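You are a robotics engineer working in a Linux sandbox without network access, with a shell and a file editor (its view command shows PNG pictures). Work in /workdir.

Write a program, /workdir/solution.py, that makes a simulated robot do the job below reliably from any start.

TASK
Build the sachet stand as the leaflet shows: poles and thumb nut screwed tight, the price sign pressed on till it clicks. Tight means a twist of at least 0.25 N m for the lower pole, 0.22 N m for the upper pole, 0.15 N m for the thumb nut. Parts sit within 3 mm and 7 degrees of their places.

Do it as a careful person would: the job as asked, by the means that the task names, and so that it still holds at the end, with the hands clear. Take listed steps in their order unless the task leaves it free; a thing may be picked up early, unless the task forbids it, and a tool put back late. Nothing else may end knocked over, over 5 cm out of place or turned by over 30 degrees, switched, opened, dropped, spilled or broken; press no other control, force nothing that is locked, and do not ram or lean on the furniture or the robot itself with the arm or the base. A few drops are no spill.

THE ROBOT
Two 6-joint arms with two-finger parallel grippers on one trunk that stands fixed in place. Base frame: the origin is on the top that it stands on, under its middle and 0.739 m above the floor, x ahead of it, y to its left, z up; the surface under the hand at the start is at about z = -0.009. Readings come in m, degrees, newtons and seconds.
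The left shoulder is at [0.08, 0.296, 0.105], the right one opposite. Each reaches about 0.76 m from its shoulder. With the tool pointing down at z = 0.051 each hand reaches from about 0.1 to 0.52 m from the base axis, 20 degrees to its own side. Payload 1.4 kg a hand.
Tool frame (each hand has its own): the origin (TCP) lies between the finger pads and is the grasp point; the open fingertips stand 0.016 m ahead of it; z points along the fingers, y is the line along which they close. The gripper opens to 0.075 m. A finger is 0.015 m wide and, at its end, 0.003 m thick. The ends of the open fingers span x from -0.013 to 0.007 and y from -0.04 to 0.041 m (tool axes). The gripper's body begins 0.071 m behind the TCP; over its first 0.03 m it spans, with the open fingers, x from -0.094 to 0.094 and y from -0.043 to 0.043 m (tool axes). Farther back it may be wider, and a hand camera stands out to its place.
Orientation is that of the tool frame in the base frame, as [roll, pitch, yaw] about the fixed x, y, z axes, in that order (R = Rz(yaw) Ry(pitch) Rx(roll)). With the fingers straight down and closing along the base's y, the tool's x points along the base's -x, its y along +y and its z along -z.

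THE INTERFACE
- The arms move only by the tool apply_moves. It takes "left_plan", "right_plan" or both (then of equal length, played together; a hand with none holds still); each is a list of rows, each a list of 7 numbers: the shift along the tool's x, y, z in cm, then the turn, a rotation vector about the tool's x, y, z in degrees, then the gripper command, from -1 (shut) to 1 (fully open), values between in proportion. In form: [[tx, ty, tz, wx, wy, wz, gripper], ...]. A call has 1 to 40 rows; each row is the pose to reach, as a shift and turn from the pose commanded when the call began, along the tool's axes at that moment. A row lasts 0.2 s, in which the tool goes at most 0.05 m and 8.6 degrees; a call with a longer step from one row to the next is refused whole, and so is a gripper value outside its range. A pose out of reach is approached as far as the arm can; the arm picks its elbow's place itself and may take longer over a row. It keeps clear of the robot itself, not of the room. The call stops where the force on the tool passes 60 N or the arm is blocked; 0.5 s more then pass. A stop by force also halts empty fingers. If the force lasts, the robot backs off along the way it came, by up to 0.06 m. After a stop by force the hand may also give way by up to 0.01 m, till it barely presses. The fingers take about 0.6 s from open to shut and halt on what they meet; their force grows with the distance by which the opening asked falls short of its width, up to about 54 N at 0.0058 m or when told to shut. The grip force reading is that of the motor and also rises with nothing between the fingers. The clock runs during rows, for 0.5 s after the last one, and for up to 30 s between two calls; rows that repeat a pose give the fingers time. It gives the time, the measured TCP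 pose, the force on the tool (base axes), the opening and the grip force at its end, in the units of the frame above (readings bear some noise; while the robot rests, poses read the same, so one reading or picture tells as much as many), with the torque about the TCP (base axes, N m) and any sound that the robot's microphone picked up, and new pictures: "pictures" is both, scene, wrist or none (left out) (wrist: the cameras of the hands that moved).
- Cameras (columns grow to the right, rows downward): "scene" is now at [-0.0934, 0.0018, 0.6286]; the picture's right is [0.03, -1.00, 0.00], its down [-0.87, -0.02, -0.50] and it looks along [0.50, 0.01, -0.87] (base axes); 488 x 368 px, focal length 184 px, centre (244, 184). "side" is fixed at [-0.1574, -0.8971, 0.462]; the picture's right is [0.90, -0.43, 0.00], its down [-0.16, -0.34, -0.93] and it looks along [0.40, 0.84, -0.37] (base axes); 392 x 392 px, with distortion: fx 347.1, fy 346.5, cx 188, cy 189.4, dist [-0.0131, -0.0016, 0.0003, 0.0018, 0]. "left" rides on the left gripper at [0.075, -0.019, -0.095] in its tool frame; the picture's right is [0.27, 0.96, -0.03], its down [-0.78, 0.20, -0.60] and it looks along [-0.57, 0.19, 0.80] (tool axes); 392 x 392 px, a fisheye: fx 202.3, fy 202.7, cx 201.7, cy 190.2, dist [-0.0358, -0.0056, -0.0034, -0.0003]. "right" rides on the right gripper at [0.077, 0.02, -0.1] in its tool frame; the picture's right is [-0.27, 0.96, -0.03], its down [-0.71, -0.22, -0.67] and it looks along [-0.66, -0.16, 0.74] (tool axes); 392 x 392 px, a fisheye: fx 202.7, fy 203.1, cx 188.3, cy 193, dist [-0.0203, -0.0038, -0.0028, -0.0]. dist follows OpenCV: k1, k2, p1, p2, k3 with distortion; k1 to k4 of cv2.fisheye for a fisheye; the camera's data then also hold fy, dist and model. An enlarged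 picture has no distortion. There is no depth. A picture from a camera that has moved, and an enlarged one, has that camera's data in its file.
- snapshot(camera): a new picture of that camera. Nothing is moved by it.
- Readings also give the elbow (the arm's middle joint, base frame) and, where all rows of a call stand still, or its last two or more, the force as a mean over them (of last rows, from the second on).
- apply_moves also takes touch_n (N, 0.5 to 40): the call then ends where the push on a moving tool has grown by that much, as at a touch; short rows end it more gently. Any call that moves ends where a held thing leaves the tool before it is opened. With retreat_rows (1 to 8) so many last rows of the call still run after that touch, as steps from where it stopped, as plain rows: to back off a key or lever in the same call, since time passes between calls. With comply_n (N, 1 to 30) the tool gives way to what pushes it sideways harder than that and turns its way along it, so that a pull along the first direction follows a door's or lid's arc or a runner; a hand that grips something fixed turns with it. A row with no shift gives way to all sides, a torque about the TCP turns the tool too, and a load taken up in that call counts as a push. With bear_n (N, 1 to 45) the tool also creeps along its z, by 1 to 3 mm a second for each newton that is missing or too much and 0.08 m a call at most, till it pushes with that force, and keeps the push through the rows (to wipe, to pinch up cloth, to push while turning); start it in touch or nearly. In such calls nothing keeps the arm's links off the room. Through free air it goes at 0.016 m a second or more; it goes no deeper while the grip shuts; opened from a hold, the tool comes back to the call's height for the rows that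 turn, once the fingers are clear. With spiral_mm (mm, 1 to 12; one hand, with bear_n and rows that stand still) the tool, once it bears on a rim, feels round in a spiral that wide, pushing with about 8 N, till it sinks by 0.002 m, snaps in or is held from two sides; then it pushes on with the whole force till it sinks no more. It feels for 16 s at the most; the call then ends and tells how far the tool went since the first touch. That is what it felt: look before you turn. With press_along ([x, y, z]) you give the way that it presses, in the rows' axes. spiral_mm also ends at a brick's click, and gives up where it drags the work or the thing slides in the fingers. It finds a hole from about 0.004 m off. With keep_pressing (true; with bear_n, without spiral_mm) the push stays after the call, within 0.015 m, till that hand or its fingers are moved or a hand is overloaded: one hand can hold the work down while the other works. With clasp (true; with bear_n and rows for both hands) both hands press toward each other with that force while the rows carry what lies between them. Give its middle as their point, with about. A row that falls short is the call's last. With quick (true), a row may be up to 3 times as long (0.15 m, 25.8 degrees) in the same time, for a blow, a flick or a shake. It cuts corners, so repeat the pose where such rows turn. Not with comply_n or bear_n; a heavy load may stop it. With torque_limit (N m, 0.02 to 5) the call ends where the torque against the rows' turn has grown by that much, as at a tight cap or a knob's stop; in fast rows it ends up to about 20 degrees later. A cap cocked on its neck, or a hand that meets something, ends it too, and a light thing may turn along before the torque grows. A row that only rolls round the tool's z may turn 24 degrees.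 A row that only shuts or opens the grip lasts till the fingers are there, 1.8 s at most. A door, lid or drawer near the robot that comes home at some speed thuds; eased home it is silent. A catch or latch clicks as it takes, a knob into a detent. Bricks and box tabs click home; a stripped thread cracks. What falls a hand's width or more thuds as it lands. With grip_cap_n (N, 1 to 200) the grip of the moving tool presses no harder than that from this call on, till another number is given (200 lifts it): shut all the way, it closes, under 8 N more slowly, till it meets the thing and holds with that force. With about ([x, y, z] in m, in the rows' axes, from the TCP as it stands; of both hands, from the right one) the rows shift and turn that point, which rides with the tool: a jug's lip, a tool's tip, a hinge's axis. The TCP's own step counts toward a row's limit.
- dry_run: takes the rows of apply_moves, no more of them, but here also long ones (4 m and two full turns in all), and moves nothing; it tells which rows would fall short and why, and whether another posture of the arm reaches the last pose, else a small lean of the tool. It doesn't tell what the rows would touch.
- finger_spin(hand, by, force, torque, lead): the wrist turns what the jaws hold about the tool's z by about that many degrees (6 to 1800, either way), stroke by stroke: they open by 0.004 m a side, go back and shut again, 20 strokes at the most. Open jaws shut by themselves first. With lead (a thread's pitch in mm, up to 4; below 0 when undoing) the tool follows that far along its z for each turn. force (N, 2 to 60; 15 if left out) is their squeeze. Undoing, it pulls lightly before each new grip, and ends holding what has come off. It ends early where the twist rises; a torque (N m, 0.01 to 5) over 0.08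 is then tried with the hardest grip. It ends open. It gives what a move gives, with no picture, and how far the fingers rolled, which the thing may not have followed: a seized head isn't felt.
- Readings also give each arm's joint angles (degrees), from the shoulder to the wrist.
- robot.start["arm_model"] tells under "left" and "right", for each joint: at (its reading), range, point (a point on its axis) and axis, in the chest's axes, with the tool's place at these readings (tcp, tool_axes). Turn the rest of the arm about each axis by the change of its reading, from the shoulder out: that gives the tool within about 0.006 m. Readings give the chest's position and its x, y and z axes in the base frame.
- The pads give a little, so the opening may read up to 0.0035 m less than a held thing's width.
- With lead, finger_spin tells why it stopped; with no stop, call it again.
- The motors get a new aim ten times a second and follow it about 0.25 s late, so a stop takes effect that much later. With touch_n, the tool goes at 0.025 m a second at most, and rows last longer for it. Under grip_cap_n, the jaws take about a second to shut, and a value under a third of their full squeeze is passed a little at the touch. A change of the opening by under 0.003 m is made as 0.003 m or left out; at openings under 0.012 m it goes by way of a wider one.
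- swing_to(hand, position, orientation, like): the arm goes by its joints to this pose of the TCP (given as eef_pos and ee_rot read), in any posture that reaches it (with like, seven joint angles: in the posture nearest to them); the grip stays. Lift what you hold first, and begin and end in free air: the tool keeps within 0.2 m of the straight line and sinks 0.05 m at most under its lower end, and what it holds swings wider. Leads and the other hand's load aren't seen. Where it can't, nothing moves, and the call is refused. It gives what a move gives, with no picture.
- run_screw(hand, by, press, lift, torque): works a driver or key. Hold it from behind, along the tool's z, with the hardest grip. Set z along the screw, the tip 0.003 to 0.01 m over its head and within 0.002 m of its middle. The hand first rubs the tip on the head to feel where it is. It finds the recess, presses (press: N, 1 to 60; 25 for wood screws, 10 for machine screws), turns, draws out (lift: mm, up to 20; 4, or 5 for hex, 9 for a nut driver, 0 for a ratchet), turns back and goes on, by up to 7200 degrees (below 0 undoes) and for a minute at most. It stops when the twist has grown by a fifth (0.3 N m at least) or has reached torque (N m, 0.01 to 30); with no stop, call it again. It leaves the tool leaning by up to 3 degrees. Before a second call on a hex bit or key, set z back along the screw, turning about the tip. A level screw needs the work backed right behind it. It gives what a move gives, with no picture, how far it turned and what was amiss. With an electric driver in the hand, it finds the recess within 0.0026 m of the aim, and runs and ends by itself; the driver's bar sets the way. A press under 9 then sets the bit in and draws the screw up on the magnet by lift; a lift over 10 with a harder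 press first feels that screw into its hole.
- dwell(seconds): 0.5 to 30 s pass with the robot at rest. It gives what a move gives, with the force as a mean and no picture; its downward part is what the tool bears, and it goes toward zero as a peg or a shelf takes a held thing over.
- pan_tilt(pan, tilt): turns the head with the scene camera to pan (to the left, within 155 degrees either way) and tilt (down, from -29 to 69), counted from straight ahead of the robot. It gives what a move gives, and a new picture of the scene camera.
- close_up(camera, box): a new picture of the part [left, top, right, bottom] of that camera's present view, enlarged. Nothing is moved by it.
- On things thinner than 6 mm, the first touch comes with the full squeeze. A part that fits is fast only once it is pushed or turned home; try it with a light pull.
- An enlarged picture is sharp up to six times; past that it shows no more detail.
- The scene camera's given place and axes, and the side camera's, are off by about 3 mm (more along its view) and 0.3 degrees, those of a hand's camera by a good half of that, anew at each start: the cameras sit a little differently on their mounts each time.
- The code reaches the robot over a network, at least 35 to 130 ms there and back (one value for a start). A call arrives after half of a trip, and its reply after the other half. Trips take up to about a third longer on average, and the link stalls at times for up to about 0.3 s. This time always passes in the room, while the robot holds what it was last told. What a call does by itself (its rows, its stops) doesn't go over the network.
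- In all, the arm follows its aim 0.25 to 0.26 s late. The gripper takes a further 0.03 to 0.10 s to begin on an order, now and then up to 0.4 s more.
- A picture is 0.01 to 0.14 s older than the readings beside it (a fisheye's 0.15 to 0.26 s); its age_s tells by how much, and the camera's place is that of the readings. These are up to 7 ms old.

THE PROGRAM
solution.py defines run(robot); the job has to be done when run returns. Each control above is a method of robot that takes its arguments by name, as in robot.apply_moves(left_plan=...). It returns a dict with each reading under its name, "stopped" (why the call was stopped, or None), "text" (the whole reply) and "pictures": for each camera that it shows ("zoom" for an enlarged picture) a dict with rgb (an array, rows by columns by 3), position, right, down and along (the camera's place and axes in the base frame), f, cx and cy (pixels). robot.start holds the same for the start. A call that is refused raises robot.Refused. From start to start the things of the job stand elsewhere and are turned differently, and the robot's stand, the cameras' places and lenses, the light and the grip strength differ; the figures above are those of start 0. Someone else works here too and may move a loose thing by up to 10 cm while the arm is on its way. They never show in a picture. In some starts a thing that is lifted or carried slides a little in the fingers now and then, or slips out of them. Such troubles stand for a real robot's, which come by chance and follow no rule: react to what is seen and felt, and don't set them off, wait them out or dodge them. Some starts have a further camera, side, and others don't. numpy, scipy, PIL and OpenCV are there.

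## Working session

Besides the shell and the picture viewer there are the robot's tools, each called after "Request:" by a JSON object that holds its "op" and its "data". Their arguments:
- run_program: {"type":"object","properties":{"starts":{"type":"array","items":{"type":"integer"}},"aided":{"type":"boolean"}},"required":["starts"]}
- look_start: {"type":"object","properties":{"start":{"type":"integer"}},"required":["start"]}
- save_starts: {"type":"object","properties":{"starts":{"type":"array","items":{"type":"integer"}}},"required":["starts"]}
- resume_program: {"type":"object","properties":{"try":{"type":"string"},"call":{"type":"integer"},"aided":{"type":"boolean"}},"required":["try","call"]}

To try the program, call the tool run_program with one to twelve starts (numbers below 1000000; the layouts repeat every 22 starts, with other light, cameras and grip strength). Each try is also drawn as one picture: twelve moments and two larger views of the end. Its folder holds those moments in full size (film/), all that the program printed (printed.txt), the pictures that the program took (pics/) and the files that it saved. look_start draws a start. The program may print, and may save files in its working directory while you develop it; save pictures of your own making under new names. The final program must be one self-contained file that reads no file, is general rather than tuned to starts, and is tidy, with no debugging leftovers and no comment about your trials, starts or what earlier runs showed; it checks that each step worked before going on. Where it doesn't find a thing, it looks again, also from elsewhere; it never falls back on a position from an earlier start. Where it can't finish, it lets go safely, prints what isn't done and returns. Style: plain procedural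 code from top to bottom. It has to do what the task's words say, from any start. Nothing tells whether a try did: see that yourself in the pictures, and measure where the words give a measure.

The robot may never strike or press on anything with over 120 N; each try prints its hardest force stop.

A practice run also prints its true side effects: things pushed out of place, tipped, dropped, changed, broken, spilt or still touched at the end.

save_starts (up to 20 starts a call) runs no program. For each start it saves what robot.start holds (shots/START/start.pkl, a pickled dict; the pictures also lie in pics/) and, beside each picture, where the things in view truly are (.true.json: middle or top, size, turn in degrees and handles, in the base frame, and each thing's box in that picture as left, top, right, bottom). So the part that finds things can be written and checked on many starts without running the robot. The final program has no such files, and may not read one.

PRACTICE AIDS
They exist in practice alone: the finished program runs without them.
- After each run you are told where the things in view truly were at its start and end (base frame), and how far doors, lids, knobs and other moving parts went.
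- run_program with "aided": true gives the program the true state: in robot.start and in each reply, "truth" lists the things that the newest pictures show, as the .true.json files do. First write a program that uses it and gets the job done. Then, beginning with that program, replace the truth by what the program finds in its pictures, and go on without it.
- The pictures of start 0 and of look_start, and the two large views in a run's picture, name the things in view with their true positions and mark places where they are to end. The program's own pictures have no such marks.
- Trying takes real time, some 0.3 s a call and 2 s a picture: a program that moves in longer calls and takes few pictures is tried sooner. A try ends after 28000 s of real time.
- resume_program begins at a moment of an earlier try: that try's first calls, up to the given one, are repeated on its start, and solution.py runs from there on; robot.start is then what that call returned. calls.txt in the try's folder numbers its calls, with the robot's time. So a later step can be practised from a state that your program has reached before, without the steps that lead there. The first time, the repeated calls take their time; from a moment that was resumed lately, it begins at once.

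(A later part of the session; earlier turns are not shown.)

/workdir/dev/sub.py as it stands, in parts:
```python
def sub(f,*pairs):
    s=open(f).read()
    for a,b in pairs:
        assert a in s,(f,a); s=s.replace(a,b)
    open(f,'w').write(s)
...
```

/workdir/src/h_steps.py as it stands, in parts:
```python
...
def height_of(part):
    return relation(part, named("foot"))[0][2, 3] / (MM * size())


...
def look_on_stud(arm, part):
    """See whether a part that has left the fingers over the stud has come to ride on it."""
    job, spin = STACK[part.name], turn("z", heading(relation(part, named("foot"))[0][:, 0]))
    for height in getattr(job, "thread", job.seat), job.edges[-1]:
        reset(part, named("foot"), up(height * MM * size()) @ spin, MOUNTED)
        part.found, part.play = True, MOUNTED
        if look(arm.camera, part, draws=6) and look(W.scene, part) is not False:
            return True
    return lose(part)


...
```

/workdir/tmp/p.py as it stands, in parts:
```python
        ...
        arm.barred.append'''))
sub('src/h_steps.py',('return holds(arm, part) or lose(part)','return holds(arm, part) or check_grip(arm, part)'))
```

```bash
cd /workdir && python3 - <<'E'
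import sys; sys.path.insert(0,'dev')
from sub import *
sub('src/h_steps.py',
("""    for height in getattr(job, "thread", job.seat), job.edges[-1]:""","""    for height in np.clip(height_of(part), job.seat, getattr(job, "thread", job.seat)), job.edges[-1]:"""),
('''"""See whether a part that has left the fingers over the stud has come to ride on it."""''','''"""See whether a part that has left the fingers at the stud rides on it."""'''))
E
cat src/b_geometry.py src/c_estimate.py
```

```text
# ---------------------------------------------------------------- geometry

def shift(x, y, z):
    T = np.eye(4)
    T[:3, 3] = x, y, z
    return T


def turn(axis, degrees):
    """Rotation about "x", "y" or "z"; an array of angles gives an array of poses."""
    angle = np.radians(degrees)
    i = "xyz".index(axis)
    j, k = (i + 1) % 3, (i + 2) % 3
    T = np.zeros(np.shape(angle) + (4, 4))
    T[..., i, i] = T[..., 3, 3] = 1
    T[..., j, j] = T[..., k, k] = np.cos(angle)
    T[..., k, j], T[..., j, k] = np.sin(angle), -np.sin(angle)
    return T


def pose_from(position, rotation):
    T = shift(*position)
    T[:3, :3] = rotation.as_matrix()
    return T


def carry(T, points):
    return points @ np.swapaxes(T[..., :3, :3], -1, -2) + T[..., None, :3, 3]


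def nudged(T, step):
    """T shifted by step[:3] and turned about its own origin by step[3:], both in its parent's axes."""
    moved = shift(*(T[:3, 3] + step[:3]))
    moved[:3, :3] = cv2.Rodrigues(np.array(step[3:6], float))[0] @ T[:3, :3]
    return moved


def gap(A, B):
    """The step that nudges A onto B."""
    return np.r_[B[:3, 3] - A[:3, 3], Rotation.from_matrix(B[:3, :3] @ A[:3, :3].T).as_rotvec()]


def heading(vector):
    return np.degrees(np.arctan2(vector[1], vector[0]))


def wrapped(degrees, period=360):
    return (degrees + period / 2) % period - period / 2


def solid(points, turned=False):
    """The convex body round the points (mm): its corners, its planes and its bounds."""
    corners = np.array(points, float) * MM
    return Record(corners=corners, planes=np.unique(ConvexHull(corners).equations.round(6), axis=0), turned=turned,
                  middle=(corners.min(0) + corners.max(0)) / 2, half=np.ptp(corners, axis=0) / 2)


def ring(radius, z, sides=48):
    angles = np.arange(sides + 1) * 2 * np.pi / sides
    return np.c_[radius * np.cos(angles), radius * np.sin(angles), np.full(sides + 1, z)]


def lathe(*profile, sides=48):
    return solid(np.vstack([ring(radius, z, sides)[1:] for radius, z in profile]), turned=True)


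def disc(radius, low, high, bevel=0.0, sides=48):
    return lathe((radius - bevel, low), (radius, low + bevel), (radius, high - bevel), (radius - bevel, high), sides=sides)


def block(xs, ys, zs, bevel=0.0):
    corners = np.array(list(itertools.product(xs, ys, zs)), float)
    inward = bevel * np.sign(corners.mean(0) - corners)
    return solid(np.vstack([corners + inward * (1 - keep) for keep in np.eye(3)]))


# ---------------------------------------------------------------- the arms

JOINT_RANGE = np.array([[-148, -88, 2, -88, -88, -118], [148, 118, 175, 88, 88, 118]])


def link_poses(base, q):
    """Turret, upper arm, forearm, wrist, neck and tool for the joint angles q (one set or many)."""
    turret = base @ turn("z", q[..., 0])
    upper = turret @ shift(0.02, 0, 0.105) @ turn("y", q[..., 1])
    fore = upper @ shift(0, 0, 0.264) @ turn("y", q[..., 2] - 90)
    wrist = fore @ shift(0.245, 0, 0.06) @ turn("y", q[..., 3] - 90)
    neck = wrist @ shift(0, 0, -0.074) @ turn("x", q[..., 4])
    tool = neck @ turn("z", q[..., 5]) @ shift(-0.044, 0, -0.1663) @ turn("y", 180)
    return turret, upper, fore, wrist, neck, tool


def joint_axes(links):
    """The six joints' directions and a point on each."""
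    frames = [(links[k], axis) for k, axis in ((0, 2), (1, 1), (2, 1), (3, 1), (4, 0), (4, 2))]
    return np.array([T[:3, axis] for T, axis in frames]), np.array([T[:3, 3] for T, _ in frames])


def joints_for(base, T):
    """Joint angles that put the tool at T (one pose or many); NaN where it is out of reach."""
    T = inverse(base) @ T
    neck = T[..., :3, 3] + T[..., :3, :3] @ [-0.044, 0, -0.1663]
    swing = np.degrees(np.arctan2(neck[..., 1], neck[..., 0]))
    M = turn("z", -swing) @ T @ turn("y", 180)
    pitch = np.arctan2(M[..., 0, 2], M[..., 2, 2])
    out = np.hypot(neck[..., 0], neck[..., 1]) + 0.074 * np.sin(pitch) - 0.02
    up = neck[..., 2] + 0.074 * np.cos(pitch) - 0.105
    upper, fore = 0.264, np.hypot(0.245, 0.06)
    cosine = (out ** 2 + up ** 2 - upper ** 2 - fore ** 2) / (2 * upper * fore)
    bend = np.arccos(np.where(np.abs(cosine) <= 1, cosine, np.nan))
    shoulder = np.arctan2(out, up) - np.arctan2(fore * np.sin(bend), upper + fore * np.cos(bend))
    elbow = bend + np.arctan2(0.06, 0.245)
    lean, roll = np.arcsin(np.clip(-M[..., 1, 2], -1, 1)), np.arctan2(M[..., 1, 0], M[..., 1, 1])
    return np.degrees(np.stack([swing * DEG, shoulder, elbow, pitch - shoulder - elbow + np.pi, lean, roll], -1))


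def joint_margin(q):
    """Degrees left to the nearest joint stop; negative beyond one or out of reach."""
    return np.nan_to_num(np.minimum(q - JOINT_RANGE[0], JOINT_RANGE[1] - q).min(-1), nan=-99)


def hand_solids(opening, margin):
    """Fingers and gripper body in the tool frame, for an opening and a margin in mm."""
    side = [(7, 16, 3), (-6, 16, 3), (-19, 0, 5), (-35, -20, 9), (-55, -40, 14), (7, -40, 18), (-85, -62, 22), (7, -62, 22)]
    fingers = [solid([(x + np.sign(x) * margin, sign * (opening / 2 + y), z + margin)
                      for x, z, thick in side for y in (-margin, thick + margin)]) for sign in (1, -1)]
    return fingers + [block((-95, 8 + margin), (-60, 60), (-85, -62))]


# ---------------------------------------------------------------- the kit

def kind(colour, solids, marks=(), bulk=()):
    """A part's drawing. The marks are edges within its upward faces; the bulk takes room but shows no useful edges."""
    corners = np.vstack([s.corners for s in solids])
    middle = (corners.min(0) + corners.max(0)) / 2
    return Record(colour=colour, solids=solids, bodies=[*solids, *bulk], marks=[np.array(line, float) * MM for line in marks],
                  corners=corners, middle=middle, radius=norm(corners - middle, axis=1).max(), height=corners[:, 2].max())


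T_SLOT = np.array([(28.7, -4.05), (23.8, -4.05), (23.8, -6.85), (15.3, -6.85), (15.3, 6.85), (23.8, 6.85), (23.8, 4.05), (28.7, 4.05)])
HUB_TOP = np.vstack([np.c_[T_SLOT, np.full(8, 22)], ring(29, 22)[2:7]])
PAINTS = {"red": (-2, 26), "yellow": (45, 24), "green": (130, 45), "blue": (220, 30)}
HUES = dict(PAINTS, brass=PAINTS["yellow"])
KINDS = {
    "foot": kind("white", [lathe((3.85, 32), (3.85, 40), (2.95, 42)), disc(5, 31.4, 32)], bulk=[disc(70, 0, 18), disc(5, 18, 32)]),
    "collar": kind("red", [disc(21, 0, 14, 0.85)], [ring(5.45, 14)]),
    "lower pole": kind("steel", [lathe((12.5, 0), (12.5, 72.9), (11.4, 74)), lathe((3.85, 74), (3.85, 82), (2.95, 84))], [ring(11.4, 74)]),
    "upper pole": kind("steel", [lathe((12.5, 0), (12.5, 73.1), (11.6, 74)), lathe((6.25, 74), (6.25, 104.1), (5.8, 104.6)),
                                 lathe((3.3, 104.6), (3.3, 125), (2.95, 126.7))], [ring(11.6, 74)]),
    "hub": kind("blue", [disc(29, 0, 22)], [ring(6.8, 22), *carry(turn("z", np.arange(6) * 60), HUB_TOP)]),
    "hook": kind("yellow", [block((-4, 4), (-6.6, 6.6), (0, 17.8), 0.4), block((0, 70), (-3.75, 3.75), (0, 17.8), 0.4),
                            block((63.5, 70), (-3.75, 3.75), (10, 26.5), 0.4)]),
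    "cover": kind("green", [disc(29, 0, 8, 0.85)], [ring(6.8, 8)]),
    "nut": kind("brass", [disc(14, 0, 12, 0.5, 12)], [ring(4.4, 12)]),
    "sign": kind("red", [lathe((21.5, 0), (22.2, 0.7), (22.2, 31.1), (20.3, 33))]),
}


# ---------------------------------------------------------------- the estimate

def spread(shift_mm, turn_deg):
    """Standard deviations of a pose, each given as one number or as three."""
    return np.r_[np.broadcast_to(shift_mm, 3) * MM, np.broadcast_to(turn_deg, 3) * DEG]


def add_unknowns(sigmas):
    first = len(W.x)
    W.x, W.P = np.r_[W.x, np.zeros(len(sigmas))], block_diag(W.P, np.diag(np.square(sigmas)))
    return slice(first, len(W.x))


def add_frame(parent, pose, sigmas, **more):
    """A frame with an uncertain pose in its parent, which is another frame, an arm's tool or None (the base)."""
    W.frames.append(Record(parent=parent, pose=pose, slot=add_unknowns(sigmas), **more))
    return W.frames[-1]


def is_arm(frame):
    return hasattr(frame, "camera")


def size():
    """How large the kit is against its drawings."""
    return 1 + W.x[0]


def joint_errors(arm, q):
    """Matrix that turns the state into the joints' errors: offset, sag under load, backlash and a loose rest."""
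    links = link_poses(arm.nominal, q)
    hand = links[5][:3, 3] + links[5][:3, :3] @ [-0.044, 0, -0.11]
    axes, pivots = joint_axes(links)
    E = np.zeros((6, len(W.x)))
    E[:, arm.offset] = E[:, arm.loose] = np.eye(6)
    E[:, arm.sag] = np.diag(np.cross(hand - pivots, axes)[:, 2])
    E[:, arm.backlash] = np.diag(arm.sense)
    return E


def locate(frame):
    """A frame's pose in the base frame, and its twist about the base's origin per unit of the state."""
    if frame is None:
        return np.eye(4), np.zeros((6, len(W.x)))
    if is_arm(frame):
        E = joint_errors(frame, frame.q)
        base, J = locate(frame.base)
        links = link_poses(base, frame.q + E @ W.x)
        axes, pivots = joint_axes(links)
        return links[5], J + np.c_[np.cross(pivots, axes), axes].T @ E * DEG
    above, J = locate(frame.parent)
    T, R = above @ frame.pose, above[:3, :3]
    J[:, frame.slot] += np.block([[R, np.cross(T[:3, 3], R.T).T], [np.zeros((3, 3)), R]])
    return T, J


def where(frame):
    return locate(frame)[0]


def relation(frame, viewer):
    """The pose of a frame as another sees it, and the nudge of that pose per unit of the state."""
    (T, J), (V, K) = locate(frame), locate(viewer)
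    J -= K
    J[:3] += np.cross(J[3:].T, T[:3, 3]).T
    return inverse(V) @ T, np.r_[V[:3, :3].T @ J[:3], V[:3, :3].T @ J[3:]]


def doubt(frame, viewer):
    H = relation(frame, viewer)[1]
    return np.sqrt(np.abs(np.diag(H @ W.P @ H.T)))


def surprise(H, misfit):
    """Squared Mahalanobis length of a measurement whose rows have unit noise."""
    return misfit @ np.linalg.solve(H @ W.P @ H.T + np.eye(len(H)), misfit)


def absorb(H, misfit):
    """Kalman update with a measurement whose rows have unit noise."""
    gain = np.linalg.solve(H @ W.P @ H.T + np.eye(len(H)), H @ W.P).T
    keep = np.eye(len(W.x)) - gain @ H
    W.x, W.P = W.x + gain @ misfit, keep @ W.P @ keep.T + gain @ gain.T
    for frame in W.frames:
        frame.pose, W.x[frame.slot] = nudged(frame.pose, W.x[frame.slot]), 0


def slack(frame, sigmas):
    """Covariance of a move by these sigmas; what a hand holds turns about the fingertips."""
    root = np.diag(sigmas)
    if is_arm(frame.parent):
        root[:3, 3:] = np.cross(root[3:, 3:], frame.pose[:3, 3]).T
    return root @ root.T


def loosen(frame, sigmas):
    W.P[frame.slot, frame.slot] += slack(frame, sigmas)


def reset(frame, parent, pose, sigmas):
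    frame.parent, frame.pose = parent, pose
    W.P[frame.slot] = W.P[:, frame.slot] = 0
    loosen(frame, sigmas)


def attach(frame, parent, sigmas):
    """From now on the frame rides on this parent; it may have moved by the sigmas in the change."""
    frame.pose, H = relation(frame, parent)
    F = np.eye(len(W.x))
    F[frame.slot] = H
    frame.parent, W.P = parent, F @ W.P @ F.T
    loosen(frame, sigmas)


def note_joints(arm, q):
    """Take a new reading of the joints; what was known of the looseness of a joint fades as it turns."""
    moved = q - arm.q
    arm.q, arm.sense = q, np.clip(arm.sense + moved / 0.3, -1, 1)
    keep = np.ones(len(W.x))
    keep[arm.loose] = np.exp(-np.sqrt(np.abs(moved) / 25))
    W.x, W.P = W.x * keep, W.P * np.outer(keep, keep)
    W.P[arm.loose, arm.loose] += np.diag((1 - keep[arm.loose] ** 2) * LOOSE ** 2)


LOOSE = np.array([0.08, 0.09, 0.09, 0.12, 0.12, 0.12])
LYING = spread((2, 2, 0), (0, 0, 3))


def read_pose(reply, name):
    return pose_from(reply[name + "_eef_pos"], Rotation.from_euler("xyz", reply[name + "_ee_rot"], degrees=True))


def lens_pose(picture):
    return pose_from(picture["position"], Rotation.from_matrix(np.c_[picture["right"], picture["down"], picture["along"]]))


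def begin(robot):
    """Set up the estimate from the first readings."""
    W.robot, W.reply, W.frames, W.arms, W.scenery, W.clutter = robot, robot.start, [], [], [], []
    W.stand_seen, W.clicked, W.border = True, False, -0.6
    W.x, W.P, W.random = np.zeros(1), np.array([[0.04 ** 2]]), np.random.default_rng(0)
    W.table = add_frame(None, shift(0, 0, -0.005), spread((0, 0, 7), 0))
    W.parts = [add_frame(W.table, np.eye(4), LYING, name=name, kind=KINDS[name], found=False, sure=False, faint=False, lost=False,
                         awry=False, refuted=[], play=LYING, grasp=np.eye(4)) for name in [*KINDS] + ["hook"] * 5]
    pictures = robot.start["pictures"]
    W.head = add_frame(None, lens_pose(pictures["scene"]), spread(0, 0))
    W.scene = add_frame(W.head, np.eye(4), spread((3, 3, 5), 0.3), name="scene")
    for name, side in (("left", 1), ("right", -1)):
        arm = Record(name=name, side=side, nominal=shift(0.06, 0.3 * side, 0), aim=read_pose(robot.start, name),
                     sense=np.zeros(6), drag=np.zeros((2, 6)), grip=1.0, gripped=1.0, barred=[], opening=robot.start[name + "_grip_width"],
                     offset=add_unknowns([1.3, 1.2, 1.2, 3, 3, 3]), sag=add_unknowns([0, 1, 1, 1.3, 1.3, 1.3]),
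                     backlash=add_unknowns([0.07] * 6), loose=add_unknowns(LOOSE))
        W.x[arm.sag], W.x[arm.backlash] = [0, 1.2, 0.6, 2.2, 2.2, 2.2], -0.1
        arm.q = joints_for(arm.nominal, arm.aim)
        arm.base = add_frame(None, arm.nominal, spread((9, 7, 5), 0.5))
        arm.camera = add_frame(arm, inverse(arm.aim) @ lens_pose(pictures[name]), spread(2, 0.2), name=name)
        W.arms.append(arm)
    for camera in (W.scene, W.arms[0].camera, W.arms[1].camera):
        camera.lens = pictures[camera.name]
```

```bash
cd /workdir && cat src/d_vision.py
```

```text
# ---------------------------------------------------------------- seeing

def developed(camera, picture):
    """An enlarged picture with its colour cast taken out."""
    rgb = picture["rgb"].astype(np.float32)
    grey = rgb[::4, ::4].reshape(-1, 3)
    grey = grey[(grey.min(1) > np.maximum(40, 0.68 * grey.max(1))) & (grey.max(1) < 240)]
    if len(grey) > 100:
        rgb *= np.median(grey.mean(1, keepdims=True) / grey, axis=0)
    return Record(camera=camera, rgb=rgb, f=picture["f"], centre=np.array([picture["cx"], picture["cy"]]) - 0.5, slopes={})


def pixels_of(view, points):
    return view.centre + view.f * points[:, :2] / np.maximum(points[:, 2:], 0.01)


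def rays_of(view, pixels):
    return np.c_[(pixels - view.centre) / view.f, np.ones(len(pixels))]


def lens_pixels(camera, points):
    """Where points, given in a camera's axes, lie in its whole picture."""
    lens, flat = camera.lens, np.maximum(np.hypot(points[:, 0], points[:, 1]), 1e-9)
    angle = np.minimum(np.arctan2(flat, points[:, 2]), 1.45)
    if lens.get("model") == "fisheye":
        out = angle * (1 + sum(k * angle ** (2 * n + 2) for n, k in enumerate(lens["dist"])))
    else:
        out = np.tan(angle)
    return [lens["cx"], lens["cy"]] + lens["f"] * points[:, :2] * (out / flat)[:, None]


def hue_of(colour):
    return HUES.get(colour, colour)


def tint(rgb, colour):
    """How strongly each pixel has the colour, from 0 to about 1, whatever its brightness. Brass is white where it glints."""
    hue, saturation, value = cv2.split(cv2.cvtColor(rgb, cv2.COLOR_RGB2HSV))
    middle, width = HUES[colour]
    level = saturation * value / (value + 25) * np.clip((width - np.abs(wrapped(hue - middle))) / 8, 0, 1)
    return np.maximum(level, np.clip((value - 215) / 45, 0, 0.7)) if colour == "brass" else level


def slopes(view, colour, shrink):
    """Downhill gradient of a colour's tint, or else of the brightness without its soft shades, in the picture made smaller."""
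    key = colour if colour in HUES else "grey", shrink
    if key not in view.slopes:
        rgb = cv2.resize(view.rgb, None, fx=1 / shrink, fy=1 / shrink, interpolation=cv2.INTER_AREA)
        rgb = cv2.GaussianBlur(rgb, (0, 0), 0.9)
        level = tint(rgb, colour) if colour in HUES else np.log(rgb.mean(2) + 25)
        slope = np.dstack([cv2.Sobel(level, -1, 1, 0), cv2.Sobel(level, -1, 0, 1)]) / -8
        if colour not in HUES:
            soft = cv2.GaussianBlur(slope, (0, 0), 3)
            slope -= np.clip(soft, np.minimum(slope, 0), np.maximum(slope, 0))
        view.slopes[key] = slope
    return view.slopes[key]


def response(view, edges, pixels, shrink):
    """Slope across each edge at its pixels (edges x tries x 2), and how much that looks like the edge (0 to 1)."""
    at = ((pixels + 0.5) / shrink - 0.5).astype(np.float32)
    slope = cv2.remap(slopes(view, edges.colour, shrink), at, None, cv2.INTER_LINEAR)
    if edges.mark.any():
        slope[edges.mark] = cv2.remap(slopes(view, "grey", shrink), at[edges.mark], None, cv2.INTER_LINEAR)
    across = slope[..., 0] * edges.normal[:, :1] + slope[..., 1] * edges.normal[:, 1:]
    falling, rising = {"white": (1, 0.5), "steel": (1, 1)}.get(edges.colour, (1, 0))
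    weight = np.where(edges.mark[:, None], 1, np.where(across > 0, falling, rising)).astype(np.float32)
    floor = np.where(edges.mark | (edges.colour not in HUES), 0.005, 0.03).astype(np.float32)[:, None]
    return np.abs(across) * weight, weight * (across ** 2 / (slope[..., 0] ** 2 + slope[..., 1] ** 2 + floor ** 2)) ** 1.5


def scaled(T):
    return T @ np.diag([size(), size(), size(), 1])


def entry_depth(planes, rays):
    """Depth at which each ray from the origin enters a convex body; infinite where it misses."""
    slope = rays @ planes[:, :3].T
    depth = -planes[:, 3] / np.where(slope == 0, 1e-12, slope)
    enters, leaves = np.where(slope < 0, depth, 0).max(1), np.where(slope >= 0, depth, np.inf).min(1)
    return np.where(enters < leaves, enters, np.inf)


def blockers(camera, spared):
    """The arms and the known parts, as (pose, bodies, colour)."""
    bodies = [(scaled(where(part)), part.kind.bodies, part.kind.colour) for part in W.parts if part.found and part is not spared]
    for arm in W.arms:
        links = link_poses(arm.base.pose, true_joints(arm, arm.q))
        bodies.append((links[5], hand_solids(round(arm.opening / MM), 1.5 if camera is arm.camera else 3), None))
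        bodies += [(links[k], [body], None) for k, body in ARM_SOLIDS if k < 2 or camera is not arm.camera]
    return bodies


def screens(camera, part, seen_at):
    """What could hide the part from the camera: (planes in the camera's axes, whether it has the part's colour)."""
    eye = inverse(where(camera))
    middle = carry(seen_at, part.kind.middle[None])[0]
    half = 1.5 * part.kind.radius * norm(middle) / middle[2] ** 2
    found = []
    for T, solids, colour in blockers(camera, part):
        for body in solids:
            corners = carry(eye @ T, body.corners)
            off = corners[:, :2] / np.maximum(corners[:, 2:], 0.001) - middle[:2] / middle[2]
            if (off.min(0) < half).all() and (off.max(0) > -half).all():
                found.append((body.planes @ inverse(eye @ T), hue_of(colour) == hue_of(part.kind.colour)))
    return found


def outline(view, shape, T, hiding, count):
    """About so many points on the visible edges of a shape that has the pose T in the camera's axes."""
    X, lines, owners = scaled(T), [], []
    for k, body in enumerate(shape.solids):
        corners = carry(X, body.corners)
        order = cv2.convexHull(pixels_of(view, corners).astype(np.float32), returnPoints=False)[:, 0]
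        lines.append(corners[np.r_[order, order[0]]])
        owners += [k] * len(order)
    if T[:3, 2] @ carry(X, np.array([[0, 0, shape.height]]))[0] < -0.25 * norm(T[:3, 3]):
        lines += [carry(X, mark) for mark in shape.marks]
        owners += [-1] * sum(len(mark) - 1 for mark in shape.marks)
    starts, ends = np.vstack([line[:-1] for line in lines]), np.vstack([line[1:] for line in lines])
    along = pixels_of(view, ends) - pixels_of(view, starts)
    length = norm(along, axis=1) + 1e-9
    marks = np.interp((np.arange(count) + 0.5) / count * length.sum(), np.r_[0, length.cumsum()], np.arange(len(length) + 1))
    k = marks.astype(int)
    points = starts[k] + (marks - k)[:, None] * (ends[k] - starts[k])
    normal, owner = along[k] @ [[0, -1], [1, 0]] / length[k, None], np.array(owners)[k]
    pixels = pixels_of(view, points)
    beside = rays_of(view, pixels + normal * (0.3 * MM * view.f / points[:, 2:]))
    own = np.ones(count, bool)
    for k, body in enumerate(shape.solids):
        depth = entry_depth(body.planes @ inverse(X), beside)
        alike = (owner >= 0) & (shape.colour in HUES)
        own &= (owner == k) | np.where(alike, np.isinf(depth), depth > points[:, 2] - 1.5 * MM)
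    shown = own & ((pixels > 3) & (pixels < np.array(view.rgb.shape[1::-1]) - 4)).all(1)
    for planes, alike in hiding:
        depth = entry_depth(planes, beside)
        shown &= np.isinf(depth) if alike else depth > points[:, 2] - 1.5 * MM
    return Record(points=points[shown], pixels=pixels[shown], normal=normal[shown].astype(np.float32),
                  mark=owner[shown] < 0, colour=shape.colour, share=shown.sum() / max(own.sum(), 1), whole=own.sum())


def best_shift(view, edges, covariance):
    """The shift in the picture, within three standard deviations, that lays the edges best on it, and its score."""
    reach = 3 * np.sqrt(np.diag(covariance))
    shrink = int(np.clip(reach.max() / 20, 1, max(1, np.ptp(edges.pixels, axis=0).max() / 25)))
    steps = [np.arange(-n, n + 1) * 1.5 * shrink for n in np.minimum(reach / (1.5 * shrink), 60).astype(int)]
    shifts = np.stack(np.meshgrid(*steps), -1).reshape(-1, 2)
    distance = ((shifts @ inverse(covariance)) * shifts).sum(1)
    shifts, distance = shifts[distance <= 9], distance[distance <= 9]
    score = response(view, edges, edges.pixels[:, None] + shifts, shrink)[1].mean(0) * (1 - 0.015 * distance)
    return shifts[score.argmax()], score.max()


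def edge_rates(view, edges, origin):
    """Pixels by which each edge moves outward per nudge of its part, per change of size and per bloom of the outline."""
    points, normal = edges.points, edges.normal
    push = np.c_[normal, -(normal * points[:, :2]).sum(1) / points[:, 2]] * view.f / points[:, 2:]
    return np.c_[push, np.cross(points - origin, push), (push * (points - origin)).sum(1) / size(), ~edges.mark]


def fit_edges(view, shape, T, covariance, hiding, window):
    """Pull a shape from the pose T onto the picture's edges, held by the covariance of its pose and size."""
    sizes, axes = np.linalg.eigh(block_diag(covariance, 0.7 ** 2))
    root, step, offsets = axes * np.sqrt(np.maximum(sizes, 0)), np.zeros(8), np.arange(-9, 10)
    for width in (window, max(window / 2, 2.5), 2.5, 1.5):
        pose, shrink, taken = nudged(T, step), max(1, round(width / 3)), np.r_[step[:6], 0, 0]
        edges = outline(view, shape, pose, hiding, 200)
        if len(edges.points) < 12:
            return None
        rates = edge_rates(view, edges, pose[:3, 3])
        tries = (rates @ (step - taken))[:, None] + offsets * shrink
        slope, like = response(view, edges, edges.pixels[:, None] + edges.normal[:, None] * tries[..., None], shrink)
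        before, here, after = slope[:, :-2], slope[:, 1:-1], slope[:, 2:]
        like = like[:, 1:-1] * ((here >= before) & (here > after)) * np.sqrt(here / (slope.max(1, keepdims=True) + 1e-6))
        peaks = tries[:, 1:-1] + shrink * np.clip((after - before) / np.maximum(4 * here - 2 * before - 2 * after, 1e-6), -1, 1)
        for narrow in (1, 0.8, 0.65, 0.5):
            weights = like * np.exp(-0.5 * ((peaks - (rates @ (step - taken))[:, None]) / (width * narrow)) ** 2)
            misfit, weight = peaks[np.arange(len(peaks)), weights.argmax(1)], weights.max(1)
            noise = np.hypot(0.4, 0.1 * MM * view.f / edges.points[:, 2].mean()) * np.sqrt(edges.whole / 16)
            A = rates @ root * np.sqrt(weight)[:, None] / noise
            step = root @ np.linalg.solve(A.T @ A + np.eye(8), A.T @ ((misfit + rates @ taken) * np.sqrt(weight) / noise))
    rows = np.c_[rates[:, [7]], rates[:, :7], misfit + rates[:, :6] @ (taken - step)[:6]] * np.sqrt(weight)[:, None] / noise
    rows = np.linalg.qr(np.r_[rows, np.eye(9)[:1] / 0.7], mode="r")[1:8, 1:]
    return Record(pose=nudged(T, step), rates=rows[:, :7], misfit=rows[:, 7], support=weight.mean(), share=edges.share,
                  edges=edges, weight=weight, found=edges.pixels + edges.normal * misfit[:, None])


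def with_size(H):
    return np.r_[H, np.eye(1, len(W.x))]


def match(view, part, play, draws=0):
    """Fit a part that may have moved by its play, from its estimated pose and so many others near that."""
    T, H = relation(part, view.camera)
    H = with_size(H)
    covariance = 2 * H @ W.P @ H.T + H[:, part.slot] @ slack(part, play) @ H[:, part.slot].T
    covariance += np.diag(np.r_[spread(0.3, 0.3), 0] ** 2)
    middle = carry(scaled(T), part.kind.middle[None])
    if middle[0, 2] < 0.03:
        return None
    hiding = screens(view.camera, part, T)
    cross = Record(points=np.repeat(middle, 2, 0), normal=np.eye(2), mark=np.ones(2, bool))
    rates = edge_rates(view, cross, T[:3, 3])[:, :7]
    scatter = rates @ covariance @ rates.T + np.eye(2)
    gain = covariance @ rates.T @ inverse(scatter)
    steps = np.random.default_rng(0).multivariate_normal(np.zeros(7), covariance, draws + 1, check_valid="ignore")
    steps[0], starts = 0, []
    for step in steps - steps @ rates.T @ gain.T:
        edges = outline(view, part.kind, nudged(T, step), hiding, 90)
        if len(edges.points) >= 8:
            moved, score = best_shift(view, edges, scatter)
            starts.append((score * edges.share ** 0.3, nudged(T, step + gain @ moved)))
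    starts.sort(key=lambda start: -start[0])
    window = np.clip(np.sqrt(scatter.trace()) / 2, 3, 9)
    fits = [fit_edges(view, part.kind, pose, covariance, hiding, window) for _, pose in starts[:3]]
    fits.append(fit_edges(view, part.kind, T, covariance, hiding, 2.5))
    return max(filter(None, fits), key=lambda fit: fit.support * fit.share ** 0.3, default=None)


def measurement(camera, part, fit):
    """A fit as rows for the Kalman filter."""
    T, H = relation(part, camera)
    blur = fit.rates[:, :6] * spread(0.1 + 0.3 * norm(T[:3, 3]), 0.25)
    if part.kind.colour not in HUES:
        blur = np.c_[2 * blur, fit.rates[:, :3] @ carry(T, part.kind.middle[None])[0] * 0.02]
    whiten = inverse(np.linalg.cholesky(np.eye(7) + blur @ blur.T))
    return whiten @ fit.rates @ with_size(H), whiten @ (fit.misfit + fit.rates[:, :6] @ gap(T, fit.pose))


ARM_SOLIDS = [(0, disc(40, 0, 70, sides=12)), (0, block((-40, 57), (-43, 43), (68, 143))), (1, block((-40, 40), (-45, 45), (0, 305))),
              (2, block((-40, 280), (-42, 42), (-20, 100))), (3, block((-35, 85), (-35, 35), (-110, 35))),
              (5, block((-76, -12), (-32, 32), (-200, -85))), (5, block((-15, 105), (-35, 35), (-135, -95)))]
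NEEDED = {"steel": 0.3, "white": 0.3, "blue": 0.38, "red": 0.36}


def judge(view, part, play=None, draws=0):
    """Measure a part in a picture. True if it is there, False if it is not, None if the picture can't tell."""
    play = part.play if play is None else play
    fit = match(view, part, play, draws)
    if fit is None or fit.share < 0.25:
        return None
    if fit.support < NEEDED.get(part.kind.colour, 0.45):
        return False
    H, misfit = measurement(view.camera, part, fit)
    if surprise(H, misfit) > 22:
        before = W.P.copy()
        loosen(part, play)
        if surprise(H, misfit) > 45:
            W.P = before
            return False
    absorb(H, misfit)
    return True


def close_up(camera, points, margin):
    """An enlarged picture round points given in the camera's axes, or None if they are out of its view."""
    if np.median(points[:, 2] / norm(points, axis=1)) < 0.5:
        return None
    pixels, whole = lens_pixels(camera, points), np.array(camera.lens["rgb"].shape[1::-1])
    border = margin * camera.lens["f"] / norm(points.mean(0))
    middle, half = (pixels.min(0) + pixels.max(0)) / 2, np.maximum(np.ptp(pixels, axis=0) / 2 + border, whole / 12)
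    if (middle < 0).any() or (middle > whole).any():
        return None
    box = np.r_[np.maximum(middle - half, 0), np.minimum(middle + half, whole)].astype(int).tolist()
    return developed(camera, W.robot.close_up(camera=camera.name, box=box)["pictures"]["zoom"])


def in_sight(camera, part):
    """The share of a part's edges that nothing known hides from the camera."""
    T = relation(part, camera)[0]
    middle = carry(scaled(T), part.kind.middle[None])[0]
    if middle[2] < 0.5 * norm(middle):
        return 0
    blank = Record(f=200, centre=np.array([350, 350]), rgb=np.empty((700, 700, 0)))
    return outline(blank, part.kind, T, screens(camera, part, T), 60).share


def look(camera, part, play=None, draws=0):
    """Take a picture of a part and measure it; the answer is that of judge."""
    if in_sight(camera, part) < 0.25:
        return None
    margin = 3 * MM + 2.5 * max(doubt(part, camera)[:2].max(), (part.play if play is None else play)[:3].max())
    view = close_up(camera, carry(scaled(relation(part, camera)[0]), part.kind.corners), margin)
    return view and judge(view, part, play, draws)
```

```bash
cd /workdir && cat src/g_find.py
```

```text
# ---------------------------------------------------------------- finding

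CELL = 0.0025
PLAN = np.stack(np.meshgrid(np.arange(-0.06, 0.72, CELL), np.arange(-0.78, 0.84, CELL), 0, indexing="ij"), -1)[:, :, 0]
FOOT_PLATE = kind("steel", [disc(69.5, 17.5, 18)])
SIGN_BASE = kind("red", KINDS["sign"].solids, [ring(4, 33)])
SURE = {"steel": 0.5, "white": 0.5, "blue": 0.48}
FRESH, AWRY = spread((3, 3, 0.2), (0.1, 0.1, 8)), spread(4, (10, 10, 8))


def panorama():
    """The head's view of the table, joined from enlarged pictures."""
    height, width = W.scene.lens["rgb"].shape[:2]
    boxes = [np.array([x, y, x + 0.25, y + 0.25]) * [width, height, width, height] for x in (0.02, 0.257, 0.494, 0.73) for y in (0.29, 0.53)]
    tiles = [W.robot.close_up(camera="scene", box=box.astype(int).tolist())["pictures"]["zoom"] for box in boxes]
    whole = dict(tiles[0], rgb=np.zeros((int(1.94 * height), int(3.8 * width), 3), np.uint8))
    for tile in tiles:
        k = whole["f"] / tile["f"]
        fitting = np.array([[k, 0, whole["cx"] - k * tile["cx"]], [0, k, whole["cy"] - k * tile["cy"]]])
        cv2.warpAffine(tile["rgb"], fitting, whole["rgb"].shape[1::-1], whole["rgb"], borderMode=cv2.BORDER_TRANSPARENT)
    return developed(W.scene, whole)


def from_above(view):
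    """The picture laid on the table's plan, with x along its rows; NaN where it doesn't reach."""
    pixels = pixels_of(view, carry(relation(W.table, view.camera)[0], PLAN.reshape(-1, 3)))
    return cv2.remap(cv2.GaussianBlur(view.rgb, (0, 0), 1), pixels.reshape(len(PLAN), -1, 2).astype(np.float32), None,
                     cv2.INTER_LINEAR, borderValue=(np.nan,) * 3)


def straight_edge(plan, facing, xs, ys, before=np.zeros((0, 3))):
    """The pose and score (-1 to 1) of the best long edge, within bounds and beyond the points before it, at which it gets brighter."""
    level, best = np.log(plan.mean(2) + 25), []
    inside = (PLAN[..., :2] > [xs[0], ys[0]]).all(2) & (PLAN[..., :2] < [xs[1], ys[1]]).all(2)
    for angle in facing + np.arange(-25, 25.1, 0.7):
        across, along = turn("z", angle)[:2, :2].T
        rise = (across[0] * cv2.Sobel(level, -1, 0, 1, ksize=5) + across[1] * cv2.Sobel(level, -1, 1, 0, ksize=5)) / 128
        line = np.zeros((2 * int(0.2 / CELL) + 1,) * 2, np.float32)
        cv2.line(line, *[tuple(np.round(len(line) // 2 * (1 + way * along[::-1])).astype(int).tolist()) for way in (-1, 1)], 1)
        score = np.where(inside, cv2.filter2D(np.nan_to_num(np.clip(rise / 0.02 - 1, -1, 1)), -1, line / line.sum()), -1)
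        score -= 0.5 * (PLAN[..., :2] @ across < np.max(before[:, :2] @ across, initial=-1))
        best.append((shift(*PLAN.reshape(-1, 3)[score.argmax()]) @ turn("z", angle), score.max()))
    return max(best, key=lambda edge: edge[1])


def map_room(view):
    """Find the side wall and the leaflets, which lean back from their lower edges. The right one's kit lies beyond the border."""
    plan = from_above(view)
    hooks = PLAN[cv2.medianBlur(tint(np.nan_to_num(plan), "yellow").astype(np.float32), 3) > 0.4]
    wall, score = straight_edge(plan, 90, (0.3, 0.5), (0.3, 0.82), hooks)
    W.scenery = [(wall, block((8, 60), (-900, 900), (-50, 1200)))] * int(score > -0.3)
    dbg('WALL', score, wall[:2, 3], heading(wall[:, 0]))
    left = 0.45
    for _ in range(2):
        edge, score = straight_edge(plan, 0, (0.3, 0.6), (left - 0.65, left))
        dbg('LEAFLET', score, edge[:2, 3], heading(edge[:, 0]))
        W.scenery += [(edge @ turn("y", 35), block((-3, 150), (-212, 212), (0, 320)))] * int(score > 0.2)
        left = edge[1, 3] - 0.45
        W.border = max(W.border, left - 0.05) if score > 0.5 else W.border
    W.scenery += [(arm.nominal, block((-38, 38), (-102, 102), (0, 25))) for arm in W.arms]


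def hidden(camera, points, pose=None):
    """Whether the robot or a known thing stands between the camera, here or at a pose, and each of these points of the table."""
    eye = inverse(where(camera) if pose is None else pose)
    rays, depth = carry(eye @ where(W.table), points), np.ones(len(points))
    for T, solids, _ in blockers(camera, None) + [(where(W.table) @ T, [body], False) for T, body, *_ in W.scenery + MAST[:1]]:
        for body in solids:
            depth = np.minimum(depth, entry_depth(body.planes @ inverse(eye @ T), rays))
    return depth < 1


def map_clutter(view):
    """Take whatever else is coloured or brighter than the table for a low obstacle."""
    plan = np.nan_to_num(from_above(view))
    grey = plan.mean(2).clip(0, 255).astype(np.uint8)
    busy = (grey > 1.3 * cv2.medianBlur(grey, 41) + 12) | (np.max([tint(plan, colour) for colour in PAINTS], axis=0) > 0.33)
    covered = hidden(W.scene, PLAN[1::3, 1::3].reshape(-1, 3)).reshape(len(PLAN[1::3]), -1)
    covered = cv2.dilate(cv2.resize(covered.astype(np.uint8), grey.shape[::-1]) | (grey == 0), np.ones((7, 7)))
    outlines = cv2.findContours(cv2.dilate(busy.astype(np.uint8), np.ones((3, 3))), cv2.RETR_EXTERNAL, cv2.CHAIN_APPROX_NONE)[0]
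    W.clutter = [(T, body) for T, body in W.clutter if hidden(W.scene, T[None, :3, 3])[0]]
    for line in outlines:
        (column, row), radius = cv2.minEnclosingCircle(line)
        if 2.2 < radius < 55 and cv2.contourArea(line) > 0.8 * radius ** 2 and covered[line[:, 0, 1], line[:, 0, 0]].mean() < 0.5:
            W.clutter.append((shift(*PLAN[round(row), round(column)]), disc(radius * CELL / MM, 0, 20, sides=8)))


def resting(part, rotation):
    """The pose in which a part, so turned, lies on the plane z = 0 with its middle over the origin."""
    corners = carry(scaled(rotation), np.vstack([body.corners for body in part.kind.bodies]))
    return shift(*-carry(scaled(rotation), part.kind.middle[None])[0, :2], -corners[:, 2].min()) @ rotation


def tipped(part, angle):
    """The rest of a part that has tipped over by this angle."""
    return resting(part, turn("y", abs(angle) / 40) @ turn("x", angle) if part.name == "hook" else turn("y", angle))


def on_plane(view, pixels, height):
    """The points at a height over the table that these pixels show."""
    eye = relation(view.camera, W.table)[0]
    rays = rays_of(view, pixels) @ eye[:3, :3].T
    return eye[:3, 3] + rays * (height - eye[2, 3]) / rays[:, 2:]


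def guesses(view, part, spots):
    """Scored poses near the spots where the part's outline lies on edges of the picture, for each way that it can rest."""
    shape, eye = FOOT_PLATE if part.name == "foot" else part.kind, relation(W.table, view.camera)[0]
    slope = slopes(view, shape.colour, 2) @ [1, 1j]
    grain = slope ** 2 / (np.abs(slope) ** 2 + (0.05 if shape.colour in HUES else 0.02) ** 2)
    long = part.name == "hook" or part.name.endswith("pole")
    rests = [(angle, tipped(part, angle)) for angle in {"foot": [0], "hook": [0, 90, -90]}.get(part.name, [0, 90])]
    for spot, seen in zip(spots, carry(eye, spots + [0, 0, 0.012])):
        pixel, reach = pixels_of(view, seen[None])[0], 0.024 * view.f / seen[2]
        (left, top), (right, bottom) = (np.maximum([pixel - reach, pixel + reach], 0) / 2).astype(int)
        near = grain[top:bottom, left:right]
        if near.size and (np.abs(near).mean() > 0.03 or part.name == "foot"):
            across = np.angle(near.sum()) / 2
            way = heading(np.subtract(*on_plane(view, np.array([pixel, pixel + [-np.sin(across), np.cos(across)]]), 0.012)))
            for angle, rest in rests:
                for yaw in [0] if not angle and part.name != "hook" else [way, way + 180] if long else range(0, 180, 30):
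                    pose = shift(*spot) @ turn("z", yaw) @ rest
                    edges = outline(view, shape, eye @ pose, [], 60)
                    if edges.share > 0.5:
                        moved, score = best_shift(view, edges, np.eye(2) * (reach / 3) ** 2)
                        middle = carry(scaled(pose), shape.middle[None])
                        step = on_plane(view, pixels_of(view, carry(eye, middle)) + moved, middle[0, 2]) - middle
                        yield score, shift(*step[0]) @ pose


def place_of(part, pose):
    return carry(scaled(pose), part.kind.middle[None])[0]


def is_open(view, part, places):
    """Whether the camera sees each of these places in front of the room and apart from the known parts that have this one's colour."""
    taken = [(relation(other, W.table)[0], body, size()) for other in W.parts for body in other.kind.bodies
             if other.found and hue_of(other.kind.colour) == hue_of(part.kind.colour)]
    rays = relation(view.camera, W.table)[0][:3, 3] - places
    points = places + np.arange(-0.02, 0.24, 0.005)[:, None, None] * rays / rays[:, 2:]
    return np.r_[distance_to(taken, points), distance_to([(T, body, 1) for T, body in W.scenery], points[8:]) + 3 * MM].min(0) > 5 * MM


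def times_refuted(pose, name):
    """How often a closer look has found no such part in this place."""
    return sum(norm(place_of(part, pose) - place) < 0.025 for part in W.parts if part.name == name for place in part.refuted)


def shows_marks(fit):
    return fit is not None and fit.edges.mark.any() and fit.weight[fit.edges.mark].mean() > 0.25


def lodged(view, part, pose, overlap=3 * MM):
    """The pose moved along the line of sight till the part rests on the table or on a known part, and its distance from such parts."""
    middle, corners = place_of(part, pose), carry(scaled(pose), part.kind.corners)
    ray = relation(view.camera, W.table)[0][:3, 3] - middle
    steps = (np.arange(20 if part.lost else 1) * 2 * MM - corners[:, 2].min())[:, None] * ray / ray[2]
    others = [(relation(other, W.table)[0], body, size()) for other in W.parts if other.found for body in other.kind.bodies]
    room = distance_to(others, np.r_[corners, (corners + middle) / 2, [middle]] + steps[:, None]).min(1)
    first = np.argmax(room > np.r_[-overlap, np.full(len(room) - 1, -1 * MM)])
    return shift(*steps[first]) @ pose, room[first]


def is_coloured(view, fit):
    inside = ((fit.edges.pixels + fit.edges.pixels.mean(0)) / 2).astype(int)
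    return max(np.median(tint(view.rgb[None, inside[:, 1], inside[:, 0]], colour)) for colour in PAINTS) > 0.35


def merit(fit):
    return fit.support * fit.share ** 0.3 if fit and fit.share > 0.45 else 0


def runs_on(view, pose):
    """How plainly the sides of a supposed pole go on beyond its ends, as the edges of larger things do."""
    beyond = [outline(view, KINDS["lower pole"], pose @ up(z), [], 60) for z in (-0.08, 0.08)]
    return max([0] + [best_shift(view, edges, np.eye(2))[1] - 0.3 for edges in beyond if len(edges.points) > 20])


def refined(view, part, pose):
    """A guess fitted to the picture. A part that has got lost and now touches another may lean on it."""
    eye, pose = relation(view.camera, W.table)[0], lodged(view, part, pose)[0]
    reset(part, W.table, pose, FRESH)
    fit = match(view, part, spread((2, 2, 0), (0, 0, 15)), 10) if part.name == "hub" else match(view, part, LYING, 2)
    if not merit(fit) or part.kind.colour not in HUES and is_coloured(view, fit):
        return Record(name=part.name, score=0, pose=pose, awry=False)
    spin = turn("z", heading((eye @ fit.pose @ inverse(pose))[:, 0]))
    pose, room = lodged(view, part, shift(*place_of(part, eye @ fit.pose)) @ spin @ shift(*-place_of(part, pose)) @ pose)
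    awry = part.lost and room < 1.5 * MM
    if part.lost and room < 0.012:
        reset(part, W.table, pose, FRESH)
        leaning = match(view, part, 1.5 * AWRY, 40)
        if merit(leaning) > merit(fit) + 0.05:
            tilted, room = lodged(view, part, eye @ leaning.pose, 8 * MM)
            if room < 4 * MM:
                fit, pose, awry = leaning, tilted, True
    score, upright = merit(fit) + 0.03 * pose[2, 2] + 0.05 * (part.name == "upper pole") - 0.05 * awry, pose[2, 2] > 0.7
    dbg('MARK', part.name, round(score, 2), pose[:3, 3], fit.edges.mark.any() and round(fit.weight[fit.edges.mark].mean(), 2), round(fit.weight[~fit.edges.mark].mean(), 2))
    if upright and part.name == "sign":
        pose = pose @ tipped(part, 180 * shows_marks(match(view, Record(**dict(vars(part), pose=pose, kind=SIGN_BASE)), LYING)))
    elif upright and part.name == "hub" and not shows_marks(fit):
        score, pose = fit.weight[~fit.edges.mark].mean() - 0.25, pose @ tipped(part, 180)
    elif upright and part.name == "collar" and not shows_marks(fit):
        score -= 0.3
    elif part.name == "lower pole":
        score -= runs_on(view, fit.pose)
    return Record(name=part.name, score=score, pose=pose, awry=awry)


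def with_stud(view, foot, score, pose):
    """A guess at the foot's plate, checked against its stud as long as that is bare."""
    pose = pose @ turn("z", heading(foot.pose[:, 0]))
    if len(stand()) == 1:
        reset(foot, W.table, pose, LYING)
        score = (score + merit(match(view, foot, LYING))) / 2
    return Record(name=foot.name, score=score, pose=pose, awry=False)


def sightings(view, part, spots):
    """The best of the guesses that differ from each other, each with its score and its pose on the table."""
    tried, ranked = [], sorted(guesses(view, part, spots), key=lambda guess: -guess[0])
    for score, pose in itertools.compress(ranked, ranked and is_open(view, part, np.array([place_of(part, pose) for _, pose in ranked]))):
        alike = [other for other in tried if norm(place_of(part, other) - place_of(part, pose)) < 0.02]
        if score > 0.2 and len(alike) < 6 and all(norm(gap(other, pose)[3:]) > 20 * DEG for other in alike):
            tried.append(pose)
            yield with_stud(view, part, score, pose) if part.name == "foot" else refined(view, part, pose)
            if len(tried) == (48 if part.name == "hook" else 12):
                return


def missing():
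    return [part for part in W.parts if not part.found and part.parent is W.table]


def adopt(view, part, option):
    """Take a sighting for the part, if the picture bears it out. Only a plain one counts as sure without a closer look."""
    reset(part, W.table, option.pose, AWRY if option.awry else FRESH)
    part.awry, part.play = option.awry, AWRY if option.awry else LYING
    part.found = any(other.parent is part for other in W.parts) or judge(view, part) is not False
    part.sure = option.pose[2, 2] > 0.99 and (part.kind.colour not in HUES or view.camera is W.scene and not part.lost)
    if part.found:
        W.clutter = [(T, body) for T, body in W.clutter if norm((T[:3, 3] - place_of(part, part.pose))[:2]) > body.half[0]]
    return part.found


def scan(view, spots, lenience=0.0):
    """Look for all missing parts at those of the spots that the picture shows. Returns which it shows, and the doubtful sightings."""
    pixels, doubtful = pixels_of(view, carry(relation(W.table, view.camera)[0], spots)), []
    for colours in HUES, ("white", "steel"), ("steel",):
        shown = ((pixels > 0) & (pixels < view.rgb.shape[1::-1])).all(1) & ~hidden(view.camera, spots + [0, 0, 0.02])
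        sought = {part.name: part for part in missing() if part.kind.colour in colours}
        options = [option for part in sought.values() for option in sightings(view, part, spots[shown])]
        for option in options:
            afield = max(0, W.border - option.pose[1, 3], 0.02 - option.pose[0, 3])
            option.score -= 0.08 * times_refuted(option.pose, option.name) + 1.5 * afield
        for option in sorted(options, key=lambda option: -option.score):
            part = next((part for part in missing() if part.name == option.name), None)
            if part and is_open(view, part, place_of(part, option.pose)[None])[0]:
                if option.score < SURE.get(part.kind.colour, 0.6) - lenience or not adopt(view, part, option):
                    doubtful.append((option.score, place_of(part, option.pose)))
                dbg('OPTION', part.name, round(option.score, 2), option.pose[:3, 3], round(heading(option.pose[:, 0])), option.pose[2, :3], option.awry, part.found)
    return shown, doubtful


def peek(spots, interest, axis=(0, 0, 0)):
    """A picture from a hand, placed so that it shows as many of the interesting spots as can be and looks square across the axis."""
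    def worth(good, eyes):
        rays = eyes[..., :3, 3] - interest @ spots / interest.sum()
        return good @ interest / (1 + norm(rays, axis=-1) + (rays @ axis / 0.1) ** 2)

    options = []
    for arm in W.arms:
        for q, good in itertools.islice(zip(*viewpoints(arm, spots, worth, 0.17)), 20):
            eye = link_poses(arm.base.pose, q)[5] @ arm.camera.pose
            options.append((worth(good & ~hidden(arm.camera, spots + [0, 0, 0.01], eye), eye), arm, q, spots[good]))
    for _, arm, q, places in sorted(options, key=lambda option: -option[0]):
        if len(places) and travel(arm, q):
            return close_up(arm.camera, carry(relation(W.table, arm.camera)[0], places), 0.02)
    return None


def stud_length(view, pose):
    """How many mm of something narrow stand out beyond the end of a pole's body that has this pose in the camera's axes."""
    side = np.cross(pose[:3, 2], pose[:3, 3])
    axis = carry(scaled(pose), np.outer(np.arange(74, 92, 0.5), [0, 0, MM]))
    points = axis[:, None] + np.outer(np.arange(-11, 11.1, 0.5), side / norm(side) * MM)
    pixels = pixels_of(view, points.reshape(-1, 3)).reshape(len(axis), -1, 2).astype(np.float32)
    texture = norm(cv2.remap(slopes(view, "grey", 2), pixels / 2, None, cv2.INTER_LINEAR), axis=2) + 0.002
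    return np.log(texture[:, 13:-13].mean(1) / texture[:, np.r_[:9, -9:0]].mean(1) / 1.5).clip(0, 0.5).sum()


def confirm_pole(view, part):
    """Whether a near picture bears out a supposed pole. It also tells at which end the stud is."""
    fit, flip = match(view, part, 2 * FRESH, 12), up(74 * MM * size()) @ turn("y", 180)
    lead = fit and stud_length(view, fit.pose) - stud_length(view, fit.pose @ flip)
    dbg('STUD', lead)
    if not fit or fit.support + 0.025 * min(abs(lead), 6) < 0.55 - 0.07 * times_refuted(part.pose, part.name):
        return False
    loosen(part, 2 * FRESH)
    absorb(*measurement(view.camera, part, fit))
    if part.name == "lower pole" and lead < 0:
        reset(part, W.table, part.pose @ flip, np.maximum(part.play, FRESH / 2))
        judge(view, part, draws=6)
    return True


def examine(part):
    """Make sure from near by how a part lies: on which of its faces, and a pole which way round. False if it isn't there."""
    before = Record(pose=part.pose, awry=part.awry)
    spot = place_of(part, part.pose) * [1, 1, 0]
    view = peek(spot + ring(part.kind.radius + 0.01, 0.01, 8)[1:], np.ones(8), part.pose[:3, 2] * part.name.endswith("pole"))
    if view and part.name.endswith("pole"):
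        if not confirm_pole(view, part):
            return refute(part)
    elif view:
        part.found = False
        scan(view, spot[None], 0.1)
        if not part.found:
            reset(part, W.table, before.pose, FRESH)
    part.found = part.sure = True
    return True


def table_spots():
    spots = PLAN[::12, ::12].reshape(-1, 3)
    reach = np.min([norm(spots - arm.nominal[:3, 3], axis=1) for arm in W.arms], axis=0)
    return spots[(reach < 0.64) & (spots[:, 1] > -0.62) & (distance_to([(T, body, 1) for T, body in W.scenery] + MAST, spots + [0, 0, 0.01]) > 0)]


def search(part, rounds=9):
    """Look for a missing part from the head, and then from the hands where it is likely to be or the head can't see."""
    dbg('SEARCH', part.name)
    spots = table_spots()
    prior = 1 + 4 * (norm((spots - where(part)[:3, 3])[:, :2], axis=1) < 0.13)
    interest = prior.astype(float)
    for count in range(rounds):
        for arm in W.arms * (count < 2):
            travel(arm, lookout(arm, count), 1)
        view = panorama()
        shown, doubtful = scan(view, spots, 0.02 * count)
        map_clutter(view)
        if part.found:
            return True
        interest = np.minimum(interest, np.where(shown, 0.05, 99) * prior)
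        if count == 1:
            for score, place in doubtful:
                interest[norm(spots - place, axis=1).argmin()] += 60 * score ** 2
        view = count and peek(spots, interest)
        if view:
            interest[scan(view, spots, 0.02 * count)[0]] *= 0.02
    return part.found


def survey():
    """Raise the arms, find the room and the parts, and learn the arms' errors."""
    for arm in W.arms:
        stops = [arm.q, arm.q - [0, 20, 0, 0, 0, 0], lookout(arm, 0)]
        follow(arm, np.vstack([between(arm, a, b, 0.03, 5) for a, b in zip(stops, stops[1:])]))
    W.head.pose = lens_pose(order("pan_tilt", pan=3, tilt=60)["pictures"]["scene"])
    view = panorama()
    map_room(view)
    scan(view, table_spots())
    map_clutter(view)
    for arm in W.arms:
        relax(arm)
    for arm in W.arms:
        calibrate(arm, 4)
        park(arm)
    map_room(view)
    for part in W.parts:
        if not part.found:
            search(part)
```

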